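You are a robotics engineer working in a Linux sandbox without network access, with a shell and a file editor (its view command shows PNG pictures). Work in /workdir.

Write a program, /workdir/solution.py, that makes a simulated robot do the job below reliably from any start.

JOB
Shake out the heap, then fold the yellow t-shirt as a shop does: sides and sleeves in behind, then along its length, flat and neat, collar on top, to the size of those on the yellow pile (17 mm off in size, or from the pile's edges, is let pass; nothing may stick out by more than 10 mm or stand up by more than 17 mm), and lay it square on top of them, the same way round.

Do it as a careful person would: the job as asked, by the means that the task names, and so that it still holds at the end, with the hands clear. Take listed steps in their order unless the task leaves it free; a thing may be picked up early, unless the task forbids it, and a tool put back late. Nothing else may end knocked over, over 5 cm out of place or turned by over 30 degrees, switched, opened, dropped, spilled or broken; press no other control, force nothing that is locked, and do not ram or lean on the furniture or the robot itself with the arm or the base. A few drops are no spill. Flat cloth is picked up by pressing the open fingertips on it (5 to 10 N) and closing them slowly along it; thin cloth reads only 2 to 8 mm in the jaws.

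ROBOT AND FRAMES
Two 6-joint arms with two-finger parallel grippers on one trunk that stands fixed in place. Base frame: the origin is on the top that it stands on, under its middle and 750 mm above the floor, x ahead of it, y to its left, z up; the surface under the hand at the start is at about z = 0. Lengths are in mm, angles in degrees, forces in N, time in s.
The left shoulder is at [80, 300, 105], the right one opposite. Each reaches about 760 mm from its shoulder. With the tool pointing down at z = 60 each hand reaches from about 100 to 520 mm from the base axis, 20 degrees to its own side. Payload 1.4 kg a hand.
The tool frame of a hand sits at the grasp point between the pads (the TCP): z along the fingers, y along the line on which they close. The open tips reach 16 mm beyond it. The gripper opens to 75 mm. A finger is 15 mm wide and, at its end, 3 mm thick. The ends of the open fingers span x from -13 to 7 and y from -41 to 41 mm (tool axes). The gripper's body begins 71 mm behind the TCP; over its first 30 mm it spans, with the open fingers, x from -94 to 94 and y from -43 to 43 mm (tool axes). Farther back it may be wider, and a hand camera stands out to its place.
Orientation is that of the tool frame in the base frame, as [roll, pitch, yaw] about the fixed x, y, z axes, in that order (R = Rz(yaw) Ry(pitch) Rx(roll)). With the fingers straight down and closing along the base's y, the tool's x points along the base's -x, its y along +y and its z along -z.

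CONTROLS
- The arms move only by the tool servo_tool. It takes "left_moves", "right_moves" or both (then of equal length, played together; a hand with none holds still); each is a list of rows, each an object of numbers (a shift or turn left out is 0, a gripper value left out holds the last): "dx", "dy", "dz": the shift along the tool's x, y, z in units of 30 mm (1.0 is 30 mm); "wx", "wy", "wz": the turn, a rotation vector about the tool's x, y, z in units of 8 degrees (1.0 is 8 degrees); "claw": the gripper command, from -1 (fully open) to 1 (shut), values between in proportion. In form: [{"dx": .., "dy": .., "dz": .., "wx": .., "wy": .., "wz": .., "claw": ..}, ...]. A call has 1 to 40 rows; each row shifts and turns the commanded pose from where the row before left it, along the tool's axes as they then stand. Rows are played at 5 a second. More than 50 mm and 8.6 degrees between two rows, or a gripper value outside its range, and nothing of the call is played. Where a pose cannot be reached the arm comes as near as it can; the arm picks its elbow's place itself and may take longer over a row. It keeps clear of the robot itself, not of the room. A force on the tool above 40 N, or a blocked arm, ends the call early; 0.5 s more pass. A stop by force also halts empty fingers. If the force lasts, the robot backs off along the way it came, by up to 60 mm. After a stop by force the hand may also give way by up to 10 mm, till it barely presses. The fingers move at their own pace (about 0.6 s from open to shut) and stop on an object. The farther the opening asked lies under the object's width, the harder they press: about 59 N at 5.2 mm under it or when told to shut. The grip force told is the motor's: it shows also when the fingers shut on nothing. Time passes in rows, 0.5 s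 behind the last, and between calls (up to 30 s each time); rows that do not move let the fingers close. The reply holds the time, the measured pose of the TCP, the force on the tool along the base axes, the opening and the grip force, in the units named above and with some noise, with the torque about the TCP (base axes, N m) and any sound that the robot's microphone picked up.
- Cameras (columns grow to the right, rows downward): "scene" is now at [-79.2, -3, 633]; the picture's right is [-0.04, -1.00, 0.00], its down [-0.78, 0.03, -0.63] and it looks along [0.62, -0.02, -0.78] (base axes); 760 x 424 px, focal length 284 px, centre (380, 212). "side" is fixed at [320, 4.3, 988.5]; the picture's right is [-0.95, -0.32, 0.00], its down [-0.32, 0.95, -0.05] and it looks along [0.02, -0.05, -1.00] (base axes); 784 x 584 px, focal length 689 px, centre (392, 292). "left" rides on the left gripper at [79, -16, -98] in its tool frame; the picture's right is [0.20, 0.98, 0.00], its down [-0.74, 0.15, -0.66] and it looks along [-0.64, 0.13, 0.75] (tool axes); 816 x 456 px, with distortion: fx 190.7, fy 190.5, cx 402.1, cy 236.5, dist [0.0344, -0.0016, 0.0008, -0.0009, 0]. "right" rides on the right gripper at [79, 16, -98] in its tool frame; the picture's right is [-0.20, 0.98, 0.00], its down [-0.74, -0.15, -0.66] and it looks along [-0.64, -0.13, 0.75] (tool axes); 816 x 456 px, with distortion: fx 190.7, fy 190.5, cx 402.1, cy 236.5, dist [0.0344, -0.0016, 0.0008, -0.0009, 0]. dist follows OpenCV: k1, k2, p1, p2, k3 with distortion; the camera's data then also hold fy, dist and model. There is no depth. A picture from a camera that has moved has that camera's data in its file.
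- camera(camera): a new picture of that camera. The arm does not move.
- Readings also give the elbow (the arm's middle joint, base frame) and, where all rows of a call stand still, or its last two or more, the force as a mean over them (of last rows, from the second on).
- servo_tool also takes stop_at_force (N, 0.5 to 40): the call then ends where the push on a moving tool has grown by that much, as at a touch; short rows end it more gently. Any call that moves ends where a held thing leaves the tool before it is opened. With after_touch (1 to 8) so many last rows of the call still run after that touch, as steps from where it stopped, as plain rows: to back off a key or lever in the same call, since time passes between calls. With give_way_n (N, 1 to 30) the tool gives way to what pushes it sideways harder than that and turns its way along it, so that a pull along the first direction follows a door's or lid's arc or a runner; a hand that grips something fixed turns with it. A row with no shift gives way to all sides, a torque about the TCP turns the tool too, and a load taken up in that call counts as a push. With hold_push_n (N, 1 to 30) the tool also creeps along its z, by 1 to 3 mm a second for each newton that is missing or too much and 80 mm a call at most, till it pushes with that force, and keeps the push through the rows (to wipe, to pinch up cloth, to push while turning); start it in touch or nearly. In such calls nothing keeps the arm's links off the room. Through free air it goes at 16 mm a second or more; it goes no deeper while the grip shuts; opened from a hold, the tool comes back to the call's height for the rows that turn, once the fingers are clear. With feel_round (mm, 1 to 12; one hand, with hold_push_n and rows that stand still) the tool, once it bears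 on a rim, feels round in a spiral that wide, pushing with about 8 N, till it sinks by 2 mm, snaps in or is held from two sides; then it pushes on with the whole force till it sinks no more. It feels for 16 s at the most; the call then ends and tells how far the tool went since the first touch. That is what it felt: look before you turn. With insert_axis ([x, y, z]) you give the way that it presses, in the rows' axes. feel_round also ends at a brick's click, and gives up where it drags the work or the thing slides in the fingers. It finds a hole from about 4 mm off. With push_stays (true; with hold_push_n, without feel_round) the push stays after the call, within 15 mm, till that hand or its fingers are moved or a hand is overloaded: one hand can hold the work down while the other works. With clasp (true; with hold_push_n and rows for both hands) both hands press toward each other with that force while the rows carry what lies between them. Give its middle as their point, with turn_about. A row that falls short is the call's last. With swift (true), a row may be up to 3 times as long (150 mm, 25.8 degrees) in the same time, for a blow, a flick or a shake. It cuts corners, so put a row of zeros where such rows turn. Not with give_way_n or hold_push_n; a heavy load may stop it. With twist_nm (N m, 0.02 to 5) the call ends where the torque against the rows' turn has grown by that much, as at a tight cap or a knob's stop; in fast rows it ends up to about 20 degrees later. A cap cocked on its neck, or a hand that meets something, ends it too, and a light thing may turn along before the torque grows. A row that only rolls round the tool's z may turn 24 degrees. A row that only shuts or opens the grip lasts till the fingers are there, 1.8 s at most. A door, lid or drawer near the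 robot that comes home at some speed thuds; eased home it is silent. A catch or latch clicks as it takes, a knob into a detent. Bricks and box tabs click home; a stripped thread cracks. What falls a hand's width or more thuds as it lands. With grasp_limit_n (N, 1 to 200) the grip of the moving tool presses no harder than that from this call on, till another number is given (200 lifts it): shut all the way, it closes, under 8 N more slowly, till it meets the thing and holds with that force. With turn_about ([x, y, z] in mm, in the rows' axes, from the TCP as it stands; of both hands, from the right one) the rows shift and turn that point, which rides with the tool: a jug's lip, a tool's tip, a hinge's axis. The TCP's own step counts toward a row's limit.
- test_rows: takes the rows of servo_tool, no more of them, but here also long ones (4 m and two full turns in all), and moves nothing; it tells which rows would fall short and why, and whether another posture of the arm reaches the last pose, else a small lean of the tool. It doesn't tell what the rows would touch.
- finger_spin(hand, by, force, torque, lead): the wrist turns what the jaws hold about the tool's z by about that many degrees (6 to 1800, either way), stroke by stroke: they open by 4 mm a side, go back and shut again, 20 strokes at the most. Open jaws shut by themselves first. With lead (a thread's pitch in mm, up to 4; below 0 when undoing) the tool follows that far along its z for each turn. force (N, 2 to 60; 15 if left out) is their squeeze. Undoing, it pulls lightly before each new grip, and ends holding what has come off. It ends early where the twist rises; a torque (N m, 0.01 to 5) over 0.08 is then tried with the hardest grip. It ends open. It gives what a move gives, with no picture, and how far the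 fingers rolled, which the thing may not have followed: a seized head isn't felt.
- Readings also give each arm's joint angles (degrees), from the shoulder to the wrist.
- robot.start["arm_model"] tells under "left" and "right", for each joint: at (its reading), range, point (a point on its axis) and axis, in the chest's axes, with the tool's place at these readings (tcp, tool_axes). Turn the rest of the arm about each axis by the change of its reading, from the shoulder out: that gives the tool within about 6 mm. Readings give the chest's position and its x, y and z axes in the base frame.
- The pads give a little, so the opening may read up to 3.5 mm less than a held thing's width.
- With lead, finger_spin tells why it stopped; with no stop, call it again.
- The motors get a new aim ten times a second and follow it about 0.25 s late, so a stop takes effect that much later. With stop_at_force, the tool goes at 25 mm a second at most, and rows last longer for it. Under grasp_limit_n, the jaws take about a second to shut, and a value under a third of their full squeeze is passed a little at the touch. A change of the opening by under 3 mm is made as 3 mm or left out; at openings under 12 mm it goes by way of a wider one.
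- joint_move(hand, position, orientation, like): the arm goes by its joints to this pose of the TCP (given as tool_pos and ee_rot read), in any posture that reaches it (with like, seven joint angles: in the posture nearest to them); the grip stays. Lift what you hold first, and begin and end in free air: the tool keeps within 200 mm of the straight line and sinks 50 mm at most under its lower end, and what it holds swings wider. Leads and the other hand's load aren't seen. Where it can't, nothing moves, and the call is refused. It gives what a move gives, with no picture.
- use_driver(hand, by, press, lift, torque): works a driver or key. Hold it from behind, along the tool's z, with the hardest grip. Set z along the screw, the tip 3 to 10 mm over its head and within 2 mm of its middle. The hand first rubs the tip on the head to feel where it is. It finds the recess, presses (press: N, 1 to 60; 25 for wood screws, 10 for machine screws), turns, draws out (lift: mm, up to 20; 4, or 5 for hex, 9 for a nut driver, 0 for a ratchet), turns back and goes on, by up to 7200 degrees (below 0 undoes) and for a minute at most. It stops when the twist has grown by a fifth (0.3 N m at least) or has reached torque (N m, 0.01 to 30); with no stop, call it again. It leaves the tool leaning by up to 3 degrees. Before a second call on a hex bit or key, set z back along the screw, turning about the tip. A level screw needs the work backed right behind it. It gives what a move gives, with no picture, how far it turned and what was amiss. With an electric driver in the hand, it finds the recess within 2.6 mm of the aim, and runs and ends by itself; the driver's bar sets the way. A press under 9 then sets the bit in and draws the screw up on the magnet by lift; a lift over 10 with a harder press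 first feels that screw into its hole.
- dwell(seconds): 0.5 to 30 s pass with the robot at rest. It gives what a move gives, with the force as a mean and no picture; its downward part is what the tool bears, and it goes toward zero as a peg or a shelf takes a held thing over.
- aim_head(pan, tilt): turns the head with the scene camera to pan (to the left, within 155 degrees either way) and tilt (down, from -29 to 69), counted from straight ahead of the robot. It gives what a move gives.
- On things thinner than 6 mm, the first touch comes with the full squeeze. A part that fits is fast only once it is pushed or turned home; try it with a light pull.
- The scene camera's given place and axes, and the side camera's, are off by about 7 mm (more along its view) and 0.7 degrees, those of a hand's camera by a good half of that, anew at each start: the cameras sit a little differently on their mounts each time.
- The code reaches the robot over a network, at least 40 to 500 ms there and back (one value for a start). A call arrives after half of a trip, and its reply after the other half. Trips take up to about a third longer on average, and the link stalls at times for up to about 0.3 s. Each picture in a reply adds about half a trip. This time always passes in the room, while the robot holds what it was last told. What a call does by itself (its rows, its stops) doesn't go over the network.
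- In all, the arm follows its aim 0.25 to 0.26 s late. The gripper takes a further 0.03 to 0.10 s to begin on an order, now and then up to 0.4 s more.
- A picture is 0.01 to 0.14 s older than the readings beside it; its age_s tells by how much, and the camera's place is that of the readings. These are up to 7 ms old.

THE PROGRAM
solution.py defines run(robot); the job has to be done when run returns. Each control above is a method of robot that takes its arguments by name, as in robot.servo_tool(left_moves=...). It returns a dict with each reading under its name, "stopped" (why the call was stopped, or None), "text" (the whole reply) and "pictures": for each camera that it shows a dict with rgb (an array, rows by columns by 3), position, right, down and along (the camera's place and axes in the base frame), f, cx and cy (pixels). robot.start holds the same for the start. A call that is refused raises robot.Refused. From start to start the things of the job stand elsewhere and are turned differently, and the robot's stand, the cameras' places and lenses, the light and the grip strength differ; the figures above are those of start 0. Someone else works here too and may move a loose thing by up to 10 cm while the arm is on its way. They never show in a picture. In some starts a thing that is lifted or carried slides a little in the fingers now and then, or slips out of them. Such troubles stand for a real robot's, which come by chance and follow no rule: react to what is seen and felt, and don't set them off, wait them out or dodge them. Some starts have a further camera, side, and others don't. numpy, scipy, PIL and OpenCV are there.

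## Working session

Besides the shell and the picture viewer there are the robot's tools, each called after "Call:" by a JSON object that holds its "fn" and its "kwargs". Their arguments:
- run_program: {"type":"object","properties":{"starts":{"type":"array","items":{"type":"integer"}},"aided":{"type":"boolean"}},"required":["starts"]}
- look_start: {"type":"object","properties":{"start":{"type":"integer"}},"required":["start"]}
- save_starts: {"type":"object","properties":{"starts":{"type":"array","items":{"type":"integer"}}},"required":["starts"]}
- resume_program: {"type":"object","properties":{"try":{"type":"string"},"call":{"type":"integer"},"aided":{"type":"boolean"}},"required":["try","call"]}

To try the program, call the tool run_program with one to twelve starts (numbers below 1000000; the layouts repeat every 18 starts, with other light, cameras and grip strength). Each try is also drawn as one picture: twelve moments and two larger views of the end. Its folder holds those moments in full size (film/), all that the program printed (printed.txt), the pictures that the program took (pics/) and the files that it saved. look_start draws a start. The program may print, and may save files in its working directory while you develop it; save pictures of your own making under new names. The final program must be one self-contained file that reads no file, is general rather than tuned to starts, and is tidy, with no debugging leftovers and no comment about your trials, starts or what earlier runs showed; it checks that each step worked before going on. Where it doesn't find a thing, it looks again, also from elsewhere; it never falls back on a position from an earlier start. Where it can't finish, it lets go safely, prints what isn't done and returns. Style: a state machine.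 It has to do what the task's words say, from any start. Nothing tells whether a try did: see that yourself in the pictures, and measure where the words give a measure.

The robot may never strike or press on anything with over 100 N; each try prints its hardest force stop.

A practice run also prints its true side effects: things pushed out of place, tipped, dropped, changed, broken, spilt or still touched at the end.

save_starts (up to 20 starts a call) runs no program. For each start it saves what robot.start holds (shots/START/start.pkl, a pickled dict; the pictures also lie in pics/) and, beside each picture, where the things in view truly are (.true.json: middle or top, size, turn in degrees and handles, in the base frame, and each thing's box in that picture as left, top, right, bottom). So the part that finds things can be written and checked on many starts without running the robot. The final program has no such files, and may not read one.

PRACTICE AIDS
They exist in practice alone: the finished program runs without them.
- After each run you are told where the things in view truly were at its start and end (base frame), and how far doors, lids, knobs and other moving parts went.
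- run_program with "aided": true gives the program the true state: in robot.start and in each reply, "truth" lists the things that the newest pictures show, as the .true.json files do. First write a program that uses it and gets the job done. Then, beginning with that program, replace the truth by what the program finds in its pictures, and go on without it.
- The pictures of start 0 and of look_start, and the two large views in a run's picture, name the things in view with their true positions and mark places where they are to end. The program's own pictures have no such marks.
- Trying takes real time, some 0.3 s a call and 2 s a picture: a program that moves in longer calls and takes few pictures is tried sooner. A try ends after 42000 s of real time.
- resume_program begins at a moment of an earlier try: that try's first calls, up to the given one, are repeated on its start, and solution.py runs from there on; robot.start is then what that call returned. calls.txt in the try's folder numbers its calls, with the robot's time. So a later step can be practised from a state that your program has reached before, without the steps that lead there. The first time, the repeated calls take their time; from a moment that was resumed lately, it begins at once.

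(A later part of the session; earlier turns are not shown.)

View /workdir/v/a.png

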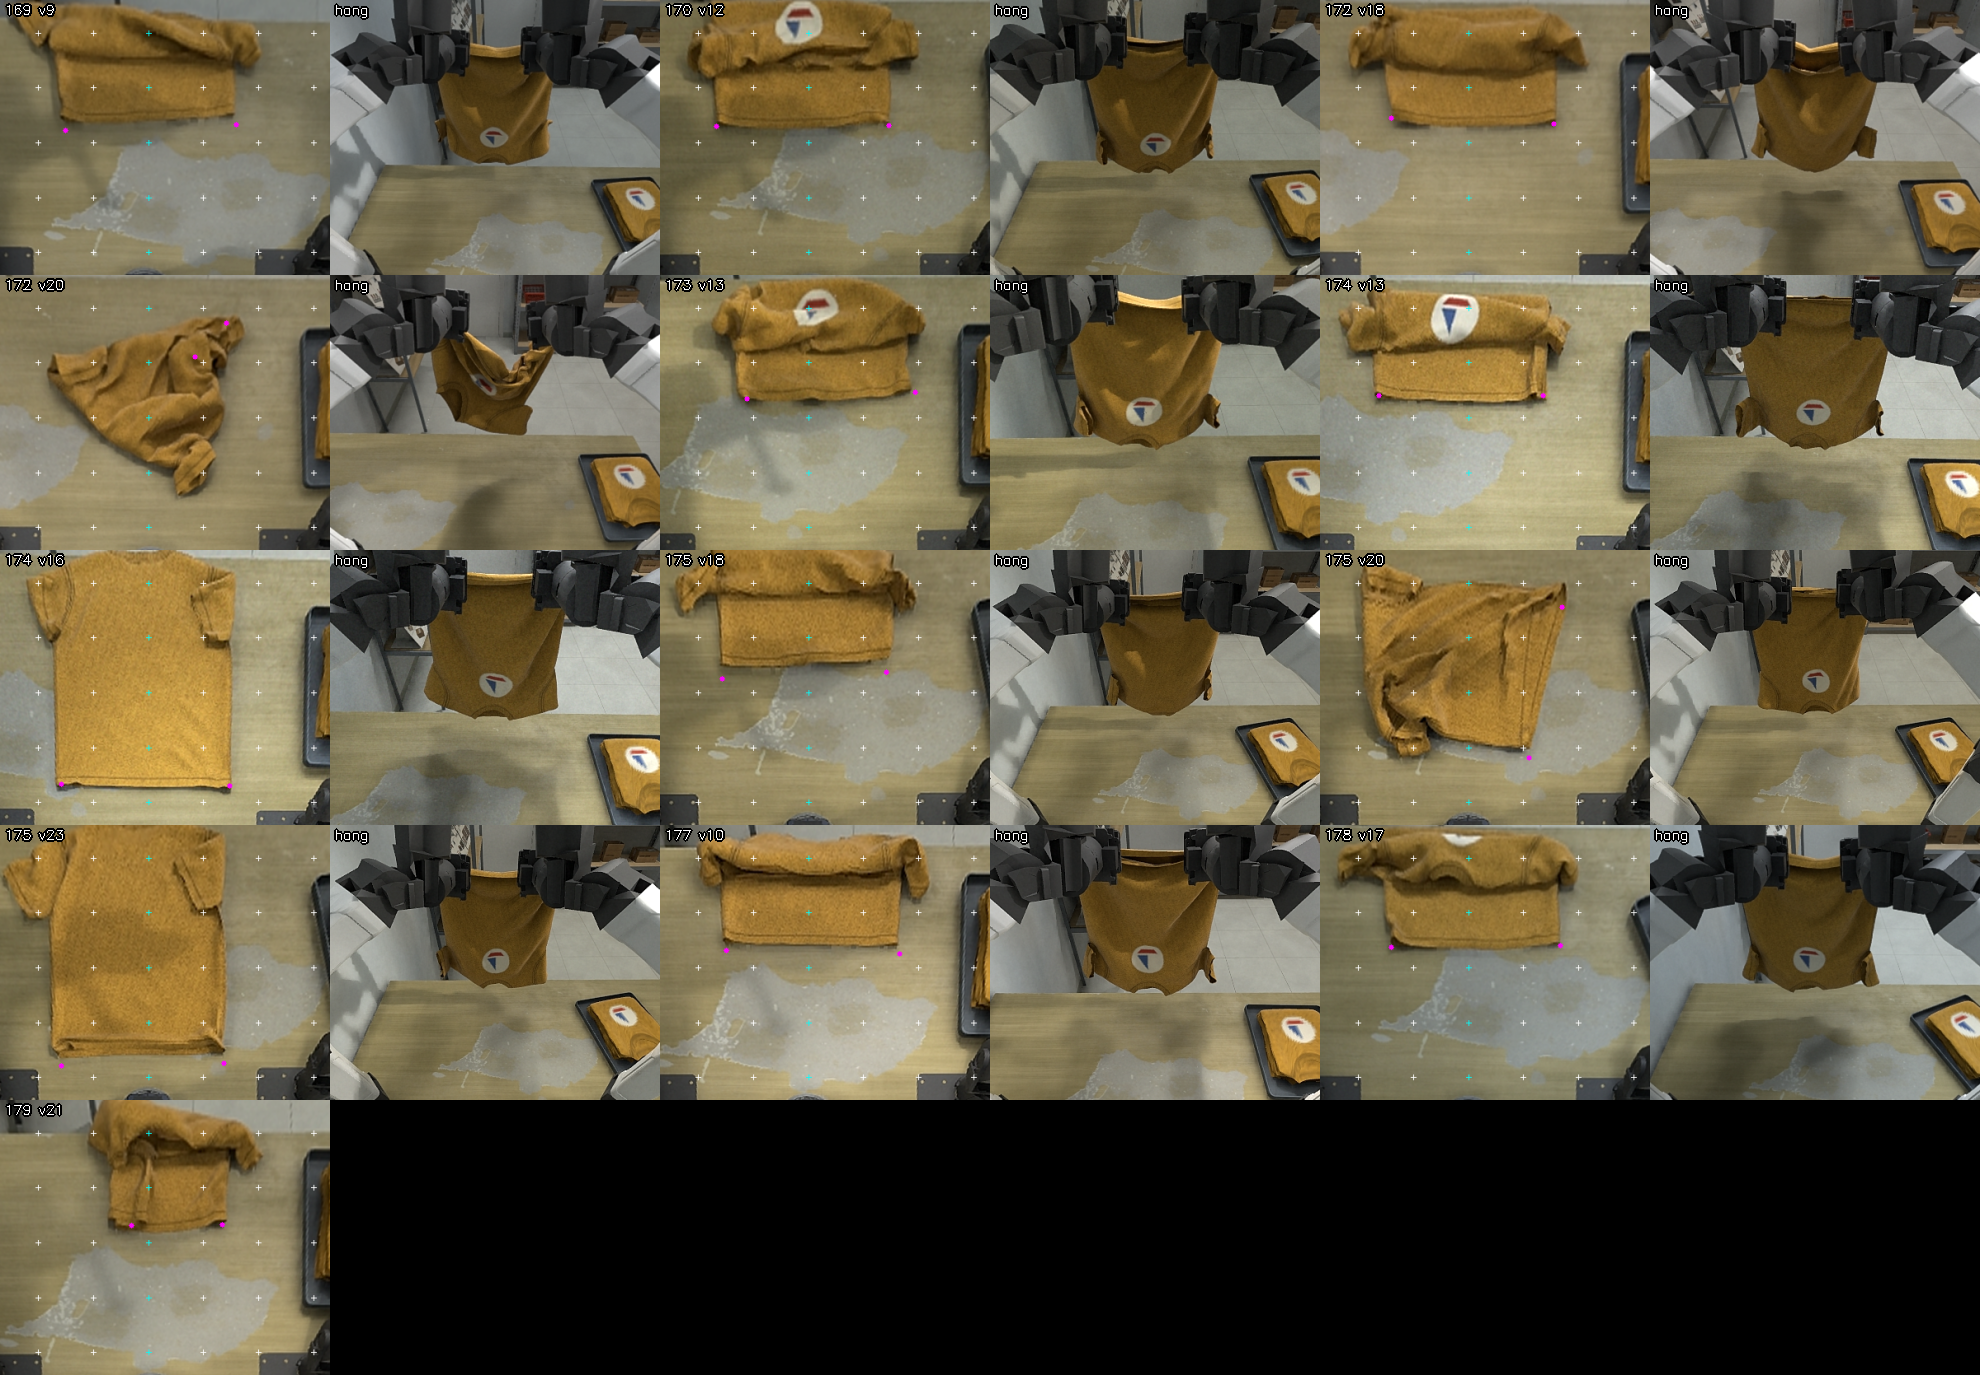

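```bash
cd /workdir && wc -l src/*.py && cat src/a_arm.py src/b_motion.py
```

```text
  136 src/a_arm.py
  249 src/b_motion.py
  283 src/c_vision.py
  331 src/d_skills.py
  488 src/e_job.py
 1487 total
"""Shakes out a heaped t-shirt, folds it as a shop does and lays it on the pile of folded ones."""
import cv2
import numpy as np
from scipy import ndimage
from scipy.spatial.transform import Rotation

# ------------------------------------------------------------------ geometry

UP = np.array([0.0, 0.0, 1.0])


def unit(v):
    v = np.asarray(v, float)
    return v / np.maximum(np.linalg.norm(v, axis=-1, keepdims=True), 1e-9)


def direction(degrees):
    return np.array([np.cos(np.radians(degrees)), np.sin(np.radians(degrees))])


def bearing(v):
    return float(np.degrees(np.arctan2(v[1], v[0])))


def wrap(degrees):
    return (degrees + 180.0) % 360.0 - 180.0


def at(xy, z):
    return np.array([xy[0], xy[1], z], float)


def turn2(degrees):
    c, s = direction(degrees)
    return np.array([[c, -s], [s, c]])


def rotation(vectors):
    """Rotation matrices for an array of rotation vectors in degrees."""
    vectors = np.asarray(vectors, float)
    return Rotation.from_rotvec(vectors.reshape(-1, 3), degrees=True).as_matrix().reshape(vectors.shape + (3,))


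def rotation_vector(matrices):
    return Rotation.from_matrix(matrices).as_rotvec(degrees=True)


def attitude(heading, lean=0.0, toward=None):
    """A hand's attitude: the swing of its fingertips from straight down (x, y), and its heading.

    The fingers close across the heading, and the hand's camera rides behind it."""
    return np.append(lean * direction(heading if toward is None else toward), heading)


def tool_frame(swing, heading):
    nil = np.zeros_like(swing[..., 0])
    lean = rotation(np.stack([swing[..., 1], -swing[..., 0], nil], -1))
    return lean @ (rotation(np.asarray(heading)[..., None] * UP) * [-1, 1, -1])


def attitude_of(frame):
    z = frame[:, 2]
    swing = unit(z[:2]) * np.degrees(np.arccos(np.clip(-z[2], -1, 1)))
    return np.append(swing, bearing(-tool_frame(swing, 0.0).T[0] @ frame[:, :2] * [-1, -1]))


# ------------------------------------------------------------------ the arms

HANDS = ("left", "right")
SIDE = {"left": 1.0, "right": -1.0}
OTHER = {"left": "right", "right": "left"}
UPPER_ARM, FOREARM, FOREARM_BEND, WRIST, HAND, HAND_OFFSET = 264.0, 252.2, 13.8, 74.0, 166.3, 44.0
JOINT_RANGE = np.array([[-148, 148], [-88, 118], [2, 175], [-88, 88], [-88, 88], [-118, 118]], float)
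TIP = 16.0
# Balls (x, y, z, radius) that cover the gripper and its camera, in the left tool's frame.
HAND_BALLS = np.array([[-4, 0, 8, 10], [-8, 53, -36, 11], [-12, -52, -28, 14], [-82, 46, -57, 11],
                       [-85, -51, -60, 12], [-45, 0, -140, 30], [90, -20, -103, 10], [29, -10, -120, 8]], float)
# Radii of the balls on the wrist, its motor, the forearm's end, the forearm, the elbow and the upper arm.
ARM_RADII = np.array([41, 41, 56, 30, 54, 80, 43, 43], float)
BALL_RADII = np.concatenate([HAND_BALLS[:, 3], ARM_RADII])


def shoulder(hand):
    return np.array([60.0, 300.0 * SIDE[hand], 105.0])


def solve_arm(hand, pos, rot):
    """For arrays of tool poses: the room left to the joint limits, and the balls that cover the arm."""
    x, z = rot[..., 0], rot[..., 2]
    base = shoulder(hand)
    wrist = pos - HAND * z - HAND_OFFSET * x
    w = wrist - base
    out = unit(w * [1, 1, 0])
    across = np.stack([-out[..., 1], out[..., 0], out[..., 2]], -1)
    pitch = np.arctan2((z * out).sum(-1), z[..., 2])
    pitch = np.where(pitch < -np.pi / 2, pitch + 2 * np.pi, pitch)
    sin, cos = np.sin(pitch)[..., None], np.cos(pitch)[..., None]
    r = (w * out).sum(-1) - 20.0 - WRIST * sin[..., 0]
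    h = w[..., 2] - WRIST * cos[..., 0]
    span = np.hypot(r, h)
    bend = np.arccos(np.clip((span ** 2 - UPPER_ARM ** 2 - FOREARM ** 2) / (2 * UPPER_ARM * FOREARM), -1, 1))
    lift = np.arctan2(r, h) - np.arctan2(FOREARM * np.sin(bend), UPPER_ARM + FOREARM * np.cos(bend))
    unrolled = cos * out - sin * UP
    roll = np.arctan2((np.cross(unrolled, x) * z).sum(-1), (unrolled * x).sum(-1))
    joints = np.degrees(np.stack([np.arctan2(out[..., 1], out[..., 0]), lift, bend, pitch - lift - bend,
                                  np.arcsin(np.clip((z * across).sum(-1), -1, 1)), roll], -1))
    joints += [0, 0, FOREARM_BEND, -FOREARM_BEND, 0, 0]
    slack = np.minimum(joints - JOINT_RANGE[:, 0], JOINT_RANGE[:, 1] - joints).min(-1)
    slack = np.minimum(slack, (UPPER_ARM + FOREARM - span) / 2)
    root = base + 20.0 * out
    elbow = root + UPPER_ARM * (np.sin(lift)[..., None] * out + np.cos(lift)[..., None] * UP)
    knuckle = wrist - WRIST * (sin * out + cos * UP)
    local = HAND_BALLS[:, :3] * [1, SIDE[hand], 1]
    on_hand = pos[..., None, :] + local @ np.swapaxes(rot, -1, -2)
    on_arm = np.stack([wrist, wrist - 62 * unrolled, knuckle, (2 * knuckle + elbow) / 3, (knuckle + 2 * elbow) / 3,
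                       elbow, (2 * elbow + root) / 3, (elbow + 2 * root) / 3], -2)
    return slack, np.concatenate([on_hand, on_arm], -2)


def body_gap(hand, balls):
    """Distance of an arm from the head's post, the arms' bases and plates, and its own upper arm."""
    n = len(HAND_BALLS)
    x, y, z = balls[..., 0], balls[..., 1], balls[..., 2]
    post = np.minimum(np.hypot(x + 0.3 * z, y) - 34, np.sqrt(x * x + y * y + np.maximum(z - 71, 0) ** 2) - 48)
    ahead, above = (x - 60) ** 2, np.maximum(z - 95, 0) ** 2
    plates = np.sqrt(ahead + np.maximum(abs(abs(y) - 300) - 87, 0) ** 2 + z * z) - 68
    other = np.sqrt(ahead + (y + 300 * SIDE[hand]) ** 2 + above) - 73
    own = np.sqrt(ahead + (y - 300 * SIDE[hand]) ** 2 + above) - 73
    gap = (np.minimum(post, other) - BALL_RADII).min(-1)
    gap = np.minimum(gap, (np.minimum(own, plates) - BALL_RADII)[..., :n + 3].min(-1))
    return np.minimum(gap, ball_gap(balls[..., :n, :], balls[..., -3:, :], BALL_RADII[:n], BALL_RADII[-3:]))


def ball_gap(a, b, radii_a=BALL_RADII, radii_b=BALL_RADII):
    square = (a * a).sum(-1)[..., :, None] + (b * b).sum(-1)[..., None, :] - 2 * a @ np.swapaxes(b, -1, -2)
    return (np.sqrt(np.maximum(square, 0)) - radii_a[:, None] - radii_b).min((-1, -2))


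# ------------------------------------------------------------------ moving

OPEN_GAP = 75.0
EXTRA_LEAN = np.arange(-30.0, 116.0, 5.0)
EXTRA_TWIST = np.arange(-48.0, 49.0, 8.0)
SLACK_WANTED, GAP_WANTED = 7.0, 18.0
DETOURS = ((130.0, 20.0), (200.0, 60.0), (60.0, 110.0))


class Trouble(Exception):
    """A step did not work; the state machine looks afresh."""


class Blocked(Trouble):
    """The arms have no clear way for a move."""


class Goal:
    """Where a hand is to be at the end of a leg. What is None stays; a firm attitude is not to be bent."""

    def __init__(self, pos=None, att=None, gap=None, firm=False, by=(0.0, 0.0, 0.0)):
        self.pos, self.att, self.gap, self.firm, self.by = pos, att, gap, firm, by

    def pose_from(self, pos, att):
        return (pos if self.pos is None else self.pos) + self.by, att if self.att is None else self.att


class Leg:
    """A straight piece of a move, for one or both hands, at so many mm a row. A free leg may take a detour."""

    def __init__(self, goals, pace=46.0, rows=1, free=False):
        self.goals, self.pace, self.rows, self.free = goals, pace, rows, free


def radial(hand, pos):
    return unit(np.asarray(pos)[..., :2] - shoulder(hand)[:2])


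def rows_needed(track, pace):
    """For each step of a track, the share of a row that its shift or its turn takes."""
    frames = tool_frame(track[:, 3:5], track[:, 5])
    turns = np.linalg.norm(rotation_vector(np.swapaxes(frames[:-1], 1, 2) @ frames[1:]), axis=1)
    return np.maximum(np.linalg.norm(np.diff(track[:, :3], axis=0), axis=1) / pace, turns / 8.3)


class Arms:
    """Plans and plays moves in the base frame, and keeps track of the commanded poses."""

    def __init__(self, robot):
        self.robot = robot
        self.reading = robot.start
        self.pos, self.att = {}, {}
        self.gap = {hand: OPEN_GAP if self.opening(hand) > 20 else 0.0 for hand in HANDS}
        self.walls = []
        for hand in HANDS:
            self.adopt_reading(hand)

    def tcp(self, hand):
        return np.array(self.reading[hand + "_tool_pos"], float)

    def frame(self, hand):
        return Rotation.from_euler("xyz", self.reading[hand + "_ee_rot"], degrees=True).as_matrix()

    def opening(self, hand):
        return self.reading[hand + "_finger_gap"]

    def balls(self, hand):
        return solve_arm(hand, self.tcp(hand), self.frame(hand))[1]

    def adopt_reading(self, hand):
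        self.pos[hand], self.att[hand] = self.tcp(hand), attitude_of(self.frame(hand))

    def strain(self, hand, pos, frame, other=None):
        """How far poses fall short of the wanted room to the joint limits, the robot and the room; 0 is fine."""
        slack, balls = solve_arm(hand, pos, frame)
        gap = body_gap(hand, balls)
        if other is not None:
            gap = np.minimum(gap, ball_gap(balls, other))
        gap = np.minimum(gap, (balls[..., 3:, 2] - BALL_RADII[3:]).min(-1))
        for normal, offset in self.walls:
            gap = np.minimum(gap, (offset - balls[..., :2] @ normal - np.minimum(BALL_RADII, 56)).min(-1))
        return np.maximum(np.maximum((SLACK_WANTED - slack) / SLACK_WANTED, (GAP_WANTED - gap) / GAP_WANTED), 0)

    def leaned_clear(self, hand, pos, att, way):
        """The attitude with the least lean added in a direction that leaves the arm clear."""
        leans = np.arange(0, 120, 2.5)
        swings = att[:2] + leans[:, None] * way
        strain = self.strain(hand, pos, tool_frame(swings, np.full(len(leans), att[2])))
        return np.append(swings[np.argmin(strain + 2e-3 * leans)], att[2])

    def goal(self, hand, pos):
        """A goal at which the hand leans away from its shoulder, the more the higher it is."""
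        return Goal(pos, attitude(bearing(radial(hand, pos)), max(0.21 * (pos[2] - 105), 10.0)))

    def stance(self, wishes, play=45.0):
        """For hands that are to pinch at (place, heading): the nearest clear attitudes with level fingertips."""
        turns, leans = (a.ravel() for a in np.meshgrid(np.linspace(-play, play, 19), np.arange(-10.0, 51.0, 5.0)))
        options = []
        for hand, (xy, heading) in wishes.items():
            atts = np.array([attitude(heading + turn, lean) for turn, lean in zip(turns, leans)])
            frames = tool_frame(atts[:, :2], atts[:, 2])
            strain = np.max([self.strain(hand, at(xy, z), frames) for z in (TIP, 55.0)], 0)
            cost = 12 * strain + 12 * strain ** 2 + (turns / 30) ** 2 + (leans / 30) ** 2
            best = np.argsort(cost)[:170]
            options.append((atts[best], cost[best], solve_arm(hand, at(xy, TIP), frames[best])[1]))
        if len(options) == 1:
            return dict(zip(wishes, options[0][0]))
        (atts, cost, balls), (other_atts, other_cost, other_balls) = options
        crowding = np.maximum(1.4 - ball_gap(balls[:, None], other_balls) / GAP_WANTED, 0)
        total = cost[:, None] + other_cost + 12 * crowding + 12 * crowding ** 2
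        first, second = np.unravel_index(total.argmin(), total.shape)
        return dict(zip(wishes, (atts[first], other_atts[second])))

    def sample(self, legs, start):
        """Cuts legs into short steps: for each hand the positions, the attitudes wished and their firmness."""
        hands = [hand for hand in HANDS if any(hand in leg.goals for leg in legs)]
        track = {hand: [np.concatenate([*start[hand], [1.0]])] for hand in hands}
        ends = []
        for leg in legs:
            last, new = {hand: track[hand][-1] for hand in hands}, {}
            for hand in hands:
                goal = leg.goals.get(hand, Goal(firm=last[hand][6] > 0))
                new[hand] = np.concatenate([*goal.pose_from(last[hand][:3], last[hand][3:6]), [float(goal.firm)]])
                if not goal.firm:
                    new[hand][3:6] = self.leaned_clear(hand, new[hand][:3], new[hand][3:6], radial(hand, new[hand]))
                was, now = (bearing(radial(hand, row[:3])) for row in (last[hand], new[hand]))
                new[hand][5] = last[hand][5] + wrap(now - was) + wrap(new[hand][5] - now) - wrap(last[hand][5] - was)
            steps = int(max(max(np.linalg.norm(new[hand][:3] - last[hand][:3]) / 14,
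                                np.linalg.norm(new[hand][3:6] - last[hand][3:6]) / 7) for hand in hands)) + 1
            for hand in hands:
                rows = np.linspace(last[hand], new[hand], steps + 1)[1:]
                rows[:-1, 6] = min(last[hand][6], new[hand][6]) if len(ends) else 0.0
                track[hand].extend(rows)
            ends.append(len(track[hands[0]]) - 1)
        return {hand: np.array(rows) for hand, rows in track.items()}, ends

    def ease(self, hand, track, other):
        """Leans and twists the hand along a track, as little as will keep the arm clear."""
        pos, att = track[:, :3], track[:, 3:6]
        if self.strain(hand, pos, tool_frame(att[:, :2], att[:, 2]), other)[1:].max() == 0:
            return att
        out = radial(hand, pos)
        swing = att[:, None, None, :2] + EXTRA_LEAN[:, None, None] * out[:, None, None, :]
        frames = tool_frame(swing, att[:, None, None, 2] + EXTRA_TWIST).astype(np.float32)
        strain = self.strain(hand, pos[:, None, None, :], frames, None if other is None else other[:, None, None])
        bent = (EXTRA_LEAN[:, None] / 40) ** 2 + (EXTRA_TWIST / 25) ** 2
        cost = 40 * strain + 60 * strain ** 2 + bent * (1 + 3000 * track[:, 6, None, None])
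        total, moves = cost[0] + 1e6 * bent, []
        shifts = [(i, j) for i in (0, -1, 1) for j in (0, -1, 1)]
        for step_cost in cost[1:]:
            padded = np.pad(total, 1, constant_values=1e12)
            options = np.stack([padded[1 + i:1 + i + bent.shape[0], 1 + j:1 + j + bent.shape[1]]
                                + 0.3 * (abs(i) + abs(j)) for i, j in shifts])
            moves.append(options.argmin(0))
            total = options.min(0) + step_cost
        cells = [np.array(np.unravel_index(total.argmin(), total.shape))]
        for move in moves[::-1]:
            cells.append(cells[-1] + shifts[move[tuple(cells[-1])]])
        cells = np.array(cells[::-1])
        extra = np.stack([EXTRA_LEAN[cells[:, 0]], EXTRA_TWIST[cells[:, 1]]], -1)
        loose = np.flatnonzero(track[:-1, 6] == 0)
        extra[loose] = (extra[loose - 1] + 2 * extra[loose] + extra[loose + 1]) / 4
        return att + np.column_stack([extra[:, :1] * out, extra[:, 1]])

    def plan(self, legs, start=None):
        """Returns the tracks of the hands that move, the steps at which the legs end, and the worst strain."""
        start = start or {hand: (self.pos[hand], self.att[hand]) for hand in HANDS}
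        tracks, ends = self.sample(legs, start)

        def arm_along(hand):
            if hand not in tracks:
                pos, att = start[hand]
                return np.repeat(solve_arm(hand, pos, tool_frame(att[:2], att[2]))[1][None], ends[-1] + 1, 0)
            track = tracks[hand]
            return solve_arm(hand, track[:, :3], tool_frame(track[:, 3:5], track[:, 5]))[1]

        for order, hand in enumerate(tracks):
            other = None if order == 0 and len(tracks) == 2 else arm_along(OTHER[hand])
            tracks[hand][:, 3:6] = self.ease(hand, tracks[hand], other)
        worst = 0.0
        for hand, track in tracks.items():
            strain = self.strain(hand, track[:, :3], tool_frame(track[:, 3:5], track[:, 5]), arm_along(OTHER[hand]))
            worst = max(worst, float(np.where(strain > strain[0], strain, np.minimum(strain, 0.9))[1:].max()))
        return tracks, ends, worst

    def with_detours(self, legs, ahead, above):
        """The legs with a waypoint put into each free one, ahead of and above its end that is nearer the arm's base."""
        places, result = {hand: (self.pos[hand], self.att[hand]) for hand in HANDS}, []
        for leg in legs:
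            ends = {hand: goal.pose_from(*places[hand]) for hand, goal in leg.goals.items()}
            if leg.free:
                nearer = {hand: min(places[hand], end, key=lambda pose: np.linalg.norm(pose[0] - shoulder(hand)))
                          for hand, end in ends.items()}
                result.append(Leg({hand: Goal(pos + [ahead, 0, above], att) for hand, (pos, att) in nearer.items()}))
            result.append(leg)
            places.update(ends)
        return result

    def move(self, legs, **options):
        tracks, ends, strain = self.plan(legs)
        direct = legs
        for detour in DETOURS if any(leg.free for leg in legs) else ():
            if strain > 0.6:
                longer = self.with_detours(direct, *detour)
                plan = self.plan(longer)
                if plan[2] < strain:
                    legs, (tracks, ends, strain) = longer, plan
        if strain > 1.3:
            raise Blocked("no clear way for the arm")
        rows = {hand: [] for hand in tracks}
        first = 0
        for leg, last in zip(legs, ends):
            effort = np.max([rows_needed(track[first:last + 1], leg.pace) for track in tracks.values()], 0)
            clock = np.concatenate([[0], np.cumsum(effort + 1e-6)])
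            count = max(leg.rows, int(np.ceil(clock[-1] - 1e-3)))
            for hand, track in tracks.items():
                goal = leg.goals.get(hand, Goal())
                gaps = np.linspace(self.gap[hand], self.gap[hand] if goal.gap is None else goal.gap, count + 1)[1:]
                for moment, gap in zip(np.linspace(0, clock[-1], count + 1)[1:], gaps):
                    pose = np.array([np.interp(moment, clock, track[first:last + 1, k]) for k in range(6)])
                    rows[hand].append(self.row_to(hand, pose[:3], pose[3:], gap))
            first = last
        self.play(rows, **options)

    def row_to(self, hand, pos, att, gap):
        frame = tool_frame(self.att[hand][:2], self.att[hand][2])
        shift = frame.T @ (pos - self.pos[hand]) / 30.0
        turn = rotation_vector(frame.T @ tool_frame(att[:2], att[2])) / 8.0
        self.pos[hand], self.att[hand], self.gap[hand] = pos, att, gap
        values = [*shift, *turn, 1.0 - 2.0 * gap / OPEN_GAP]
        return {key: float(value) for key, value in zip(("dx", "dy", "dz", "wx", "wy", "wz", "claw"), values)}

    def play(self, rows, **options):
        count = len(next(iter(rows.values())))
        for first in range(0, count, 40):
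            moves = {hand + "_moves": part[first:first + 40] for hand, part in rows.items()}
            self.reading = self.robot.servo_tool(**moves, **options)
            if self.reading["stopped"]:
                break
        pressing = {hand: self.pos[hand][2] < self.tcp(hand)[2] and self.pos[hand][2] < 70 for hand in rows}
        astray = [hand for hand in rows
                  if np.linalg.norm(self.tcp(hand) - self.pos[hand]) > (45 if pressing[hand] else 38)]
        if self.reading["stopped"] or astray:
            for hand in rows:
                self.adopt_reading(hand)
                self.gap[hand] = self.opening(hand) if self.opening(hand) > 18 else 0.0
            raise Trouble("a move ended short of its goal")
```

```bash
cd /workdir && cat src/c_vision.py
```

```text
# ------------------------------------------------------------------ seeing

PILE_TOP, RIM_TOP, TRAY_MARGIN = 46.0, 22.0, 25.0


class Frame:
    """A place on the table with a heading: u runs along the heading, v to its left."""

    def __init__(self, origin, heading=0.0):
        self.origin, self.heading = np.array(origin[:2], float), float(heading)

    def place(self, uv):
        return self.origin + np.asarray(uv, float) @ turn2(self.heading).T

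    def local(self, xy):
        return (np.asarray(xy, float)[..., :2] - self.origin) @ turn2(self.heading)

    def point(self, u, v, z):
        return at(self.place([u, v]), z)

    def moved(self, u, v, turn=0.0):
        return Frame(self.place([u, v]), self.heading + turn)

    def near(self, other, distance, turn):
        return np.linalg.norm(self.origin - other.origin) < distance and abs(wrap(self.heading - other.heading)) < turn

    def box(self, half_length, half_width):
        return self.place(np.array([[1, 1], [1, -1], [-1, -1], [-1, 1]]) * [half_length, half_width])


def raster(first, second, step):
    return np.stack(np.meshgrid(np.arange(*first, step), np.arange(*second, step), indexing="ij"), -1)


def raised(xy, z):
    return np.concatenate([xy, np.broadcast_to(z, xy.shape[:-1])[..., None]], -1)


def pieces(mask, least=1):
    """The connected pieces of a mask, the largest first."""
    labels, _ = ndimage.label(mask)
    sizes = np.bincount(labels.ravel())[1:]
    return [labels == k + 1 for k in np.argsort(-sizes)[:8] if sizes[k] >= least]


class View:
    """A picture, sorted by colour into yellow cloth (with its print), wood and dark things."""

    def __init__(self, picture):
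        self.picture = picture
        self.position = np.array(picture["position"], float)
        self.axes = np.array([picture["right"], picture["down"], picture["along"]], float)
        rgb = cv2.GaussianBlur(picture["rgb"][..., :3].astype(np.float32), (0, 0), 0.7) + 6
        warmth, redness = np.log(rgb[..., 0] / rgb[..., 2]), np.log(rgb[..., 0] / rgb[..., 1])
        self.light = rgb.mean(-1)
        vivid = warmth[warmth > 0.85]
        level = np.clip(np.median(vivid) - 0.33, 0.6, 0.9) if vivid.size > 300 else 0.72
        yellow = ndimage.binary_opening((warmth > level) & (redness < 0.6 * warmth), np.ones((2, 2)))
        self.wood = (warmth > level - 0.55) & (warmth < level - 0.1) & (redness < 0.3 * warmth + 0.04)
        if yellow.any():
            sheen = (warmth > level - 0.24) & (redness > np.median(redness[yellow]) - 0.09) & (redness < 0.6 * warmth)
            yellow = ndimage.binary_dilation(yellow, iterations=4, mask=sheen)
        self.dark = (warmth < level - 0.45) & (self.light < 0.8 * np.median(self.light[self.wood | yellow]))
        self.ink = ((warmth < level - 1.15) | (redness > np.maximum(0.6, 0.75 * warmth))) & (self.light > 20)
        holes, _ = ndimage.label(ndimage.binary_fill_holes(yellow) & ~yellow)
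        self.print = np.isin(holes, np.setdiff1d(holes[self.ink], 0))
        self.cloth = yellow | self.print

    def pixels(self, points):
        p = self.picture
        x, y, z = np.moveaxis((points - self.position) @ self.axes.T, -1, 0)
        x, y = x / np.maximum(z, 1e-3), y / np.maximum(z, 1e-3)
        k1, k2, p1, p2, k3 = p["dist"] if p.get("dist") is not None else np.zeros(5)
        r2 = np.minimum(x * x + y * y, 9.0)
        scale = 1 + r2 * (k1 + r2 * (k2 + r2 * k3))
        u = p["cx"] + p["f"] * (x * scale + 2 * p1 * x * y + p2 * (r2 + 2 * x * x))
        v = p["cy"] + (p.get("fy") or p["f"]) * (y * scale + p1 * (r2 + 2 * y * y) + 2 * p2 * x * y)
        return np.where((z > 1)[..., None], np.clip(np.stack([u, v], -1) - 0.5, -9e3, 9e3), -9e3).astype(np.float32)

    def sample(self, image, points):
        pixels = self.pixels(points).reshape(len(points), -1, 2)
        return cv2.remap(image.astype(np.float32), pixels, None, cv2.INTER_LINEAR).reshape(points.shape[:-1])

    def shows(self, mask, points):
        return self.sample(mask, points) > 0.5

    def covers(self, points):
        return self.shows(np.ones_like(self.light), points)

    def plainness(self, points):
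        """1 where cloth without a print shows, -1 elsewhere."""
        return 2 * self.sample(self.cloth & ~self.print, points) - 1

    def ignore(self, points):
        """Takes no cloth from the part of the picture that these points span."""
        if ((points - self.position) @ self.axes[2]).min() > 20:
            spanned = np.zeros(self.light.shape, np.uint8)
            cv2.fillConvexPoly(spanned, cv2.convexHull(np.round(self.pixels(points)).astype(np.int32)), 1)
            self.cloth, self.print = self.cloth & (spanned == 0), self.print & (spanned == 0)


class HandView(View):
    """A picture of a hand's camera, with the place of that hand's fingers."""

    def __init__(self, picture, tcp, frame, opening):
        super().__init__(picture)
        self.eye, self.frame, self.opening = (self.position - tcp) @ frame, frame, opening

    def covers(self, points):
        rays = (points - self.position) @ self.frame
        crossing = self.eye + rays * ((7.0 - self.eye[0]) / np.minimum(rays[..., 0], -1e-3))[..., None]
        out, back = abs(crossing[..., 1]) - self.opening / 2, TIP - crossing[..., 2]
        hidden = (back > -7) & (out < 9 + 0.8 * back) & ((out > -7 - 0.1 * back) | (back > 50))
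        return super().covers(points) & ~hidden


class Shape:
    """A silhouette as a mask on a raster, with ways to measure its outline."""

    def __init__(self, mask, grid, marked=None):
        self.mask, self.grid = mask, grid
        self.step = grid[1, 0, 0] - grid[0, 0, 0]
        self.points = grid[mask]
        self.area = len(self.points) * self.step ** 2
        self.marks = grid[mask & marked] if marked is not None else grid[:0, 0]
        self.print_area = len(self.marks) * self.step ** 2

    def extent(self, axis):
        return self.points[:, axis].min(), self.points[:, axis].max()

    def tip(self, way, depth=4.0):
        """The point that lies farthest in a direction."""
        along = self.points @ unit(way)
        outer = self.points[along > along.max() - depth]
        middle = outer[np.argmin(np.linalg.norm(outer - np.median(outer, 0), axis=1))]
        return middle + (along.max() - middle @ unit(way)) * unit(way)

    def core(self):
        """The middle of the part that lies deepest inside."""
        depth = ndimage.distance_transform_edt(np.pad(self.mask, 1))[1:-1, 1:-1]
        return self.grid[pieces(depth > 0.6 * depth.max())[0]].mean(0)

    def inward(self, point, reach=45.0):
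        """The direction from a point of the outline into the cloth near it."""
        return unit(self.points[np.linalg.norm(self.points - point, axis=1) < reach].mean(0) - point)

    def border(self, axis, sign, low, high):
        """The outermost points along an axis, for the stretch of the other axis from low to high."""
        mask, grid = (self.mask, self.grid) if axis == 1 else (self.mask.T, self.grid.swapaxes(0, 1))
        mask, grid = (mask[:, ::-1], grid[:, ::-1]) if sign > 0 else (mask, grid)
        lines = np.flatnonzero(mask.any(1) & (grid[:, 0, 1 - axis] >= low) & (grid[:, 0, 1 - axis] <= high))
        if len(lines) < 3:
            raise Trouble("an edge is not where it was expected")
        return grid[lines, mask[lines].argmax(1)] + sign * self.step / 2 * np.eye(2)[axis]

    def edge(self, axis, sign, low, high):
        """A straight edge: its place at the middle of the stretch, and its slope."""
        points = self.border(axis, sign, low, high)
        along, across = points[:, 1 - axis] - (low + high) / 2, points[:, axis]
        half = len(points) // 2
        slope = np.median((across[-half:] - across[:half]) / (along[-half:] - along[:half]))
        return float(np.median(across - slope * along)), float(slope)

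    def bulge(self, axis, sign, low, high):
        """How far anything sticks out of a straight edge."""
        place, slope = self.edge(axis, sign, low, high)
        points = self.border(axis, sign, low - 30, high + 30)
        return (sign * (points[:, axis] - place - slope * (points[:, 1 - axis] - (low + high) / 2))).max()


class Drape(Shape):
    """The silhouette of cloth that hangs from a height, as v and z, and the straight line that its lower edge follows."""

    def __init__(self, mask, grid, marked, top):
        super().__init__(mask, grid, marked)
        self.top = top

        def band(tilt, low, high):
            v, z = ((self.points - [0, top]) @ turn2(tilt)).T
            bottom = np.percentile(z, 0.3)
            return v[(z >= bottom + low) & (z < bottom + high)], -bottom

        self.tilt = max(np.arange(-40.0, 41.0, 2.0), key=lambda tilt: len(band(tilt, 0, 32)[0]))
        edge, self.depth = band(self.tilt, 0, 32)
        self.breadth = 6.0 * len(np.unique(np.round(edge / 6)))
        self.middle = (edge.min() + edge.max()) / 2
        self.overhang = np.ptp(band(self.tilt, 0, 110)[0]) - self.breadth

    def depths(self):
        """How far down the cloth reaches, at some places near its middle."""
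        return np.array([self.top - self.points[abs(self.points[:, 0] - v) < 8, 1].min(initial=self.top)
                         for v in np.arange(-100, 101, 40)])

    def print_depth(self):
        """How far down the print hangs, or None where it does not show."""
        return self.top - self.marks[:, 1].mean() if self.print_area > 2000 else None


def lying(view, frame, u_range, v_range, heights=(4.0,), step=2.0, least=3000.0):
    """The largest piece of cloth in a part of a frame; of a thick thing, what shows at all the heights."""
    grid = raster(u_range, v_range, step)
    mask = np.all([view.shows(view.cloth, raised(frame.place(grid), z)) for z in heights], 0)
    found = pieces(mask, least / step ** 2)
    if not found:
        raise Trouble("no cloth is seen on the table")
    return Shape(found[0], grid, view.shows(view.print, raised(frame.place(grid), max(heights))))


def hanging(view, frame, v_range, top):
    """The cloth that hangs in the upright plane u = 0 of a frame, as v and height."""
    grid = raster(v_range, (-40.0, top), 3.0)
    points = raised(frame.place(grid[..., :1] * [0, 1]), grid[..., 1])
    found = [piece for piece in pieces(view.shows(view.cloth, points), 400) if grid[piece][:, 1].max() > top - 90]
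    if not found:
        raise Trouble("no cloth hangs from the hand")
    return Drape(found[0], grid, view.shows(view.print, points), top)


def table_edges(views):
    """The four edges of the table top, each as its outward normal and its distance from the origin."""
    grid = raster((-900.0, 900.0), (-900.0, 900.0), 6.0)
    radius, floor = np.linalg.norm(grid, axis=-1), raised(grid, 0.0)
    seen = np.any([view.covers(floor) for view in views], 0) & (radius < 900)
    wood = ndimage.binary_opening(np.any([view.shows(view.wood, floor) for view in views], 0) & seen, np.ones((5, 5)))
    top = np.any([piece & (radius[piece].min() < 480) for piece in pieces(wood, 300)] + [radius < 20], 0)
    rim = top & ~ndimage.binary_erosion(top) & ndimage.binary_erosion(seen, iterations=3)
    if rim.sum() < 100:
        raise Trouble("the table top is not seen")

    def edge_along(heading):
        inner, outer = np.percentile(grid[top][::5] @ direction(heading), [93, 100])
        counts, bins = np.histogram(grid[rim] @ direction(heading), np.arange(inner, outer + 16, 4))
        counts = np.convolve(counts, [1, 1, 1], "same")
        return counts.max(), bins[counts.argmax()] + 5 if counts.max() > 25 else outer

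    heading = max(np.arange(-60.0, 30.0), key=lambda angle: sum(edge_along(angle + 90 * k)[0] ** 2 for k in range(4)))
    return [(direction(heading + 90 * k), float(edge_along(heading + 90 * k)[1])) for k in range(4)]


class Folded:
    """A folded shirt: its frame (at its middle, heading from the collar to the fold), length and width."""

    def __init__(self, view, frame, heights):
        for _ in range(3):
            shape = lying(view, frame, (-170, 170), (-150, 150), heights, 1.5)
            (near, far), (right, left) = shape.extent(0), shape.extent(1)
            middle = (left + right) / 2
            sides = [shape.edge(1, sign, 0.7 * near + 0.3 * far, 0.1 * near + 0.9 * far) for sign in (1, -1)]
            fold = shape.edge(0, 1, middle - 0.33 * (left - right), middle + 0.33 * (left - right))
            self.length, self.width = fold[0] - near, sides[0][0] - sides[1][0]
            turn = np.degrees(np.arctan((sides[0][1] + sides[1][1]) / 2))
            frame = frame.moved((fold[0] + near) / 2, (sides[0][0] + sides[1][0]) / 2, turn)
        self.frame, self.shape = frame, shape


class Spread:
    """A shirt that lies with its hem toward the robot: its frame (at the hem's middle), length and half width."""

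    def __init__(self, view, frame, height=4.0):
        for _ in range(3):
            shape = lying(view, frame, (-70, 520), (-290, 290), (height,))
            hem = shape.edge(0, -1, -55, 55)[0]
            (left, left_slope), (right, right_slope) = (shape.edge(1, sign, hem + 40, hem + 220) for sign in (1, -1))
            self.length, self.half = shape.extent(0)[1] - hem, (left - right) / 2
            turn = np.degrees(np.arctan((left_slope + right_slope) / 2))
            frame = frame.moved(hem + 130, (left + right) / 2, turn).moved(-130, 0)
        self.frame, self.shape = frame, lying(view, frame, (-70, 520), (-290, 290), (height,))


def pile_guess(view):
    """The rough frame of the yellow pile: the piece of cloth with a print on it and a dark tray round it."""
    grid = raster((0.0, 760.0), (-760.0, 760.0), 4.0)
    cloth = view.shows(view.cloth, raised(grid, PILE_TOP - 4)) & view.shows(view.cloth, raised(grid, RIM_TOP))
    dark, marked = view.shows(view.dark, raised(grid, RIM_TOP)), view.shows(view.print, raised(grid, PILE_TOP))
    for piece in pieces(cloth, 25000 / 16):
        away = ndimage.distance_transform_edt(~piece) * 4
        if dark[(away > 6) & (away < 18)].mean() > 0.3 and (piece & marked).sum() > 80:
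            middle, _, angle = cv2.minAreaRect(grid[piece].astype(np.float32))
            fold_way = bearing(grid[piece & marked].mean(0) - middle)
            return Frame(middle, fold_way + wrap(4 * (angle - fold_way)) / 4)
    return None
```

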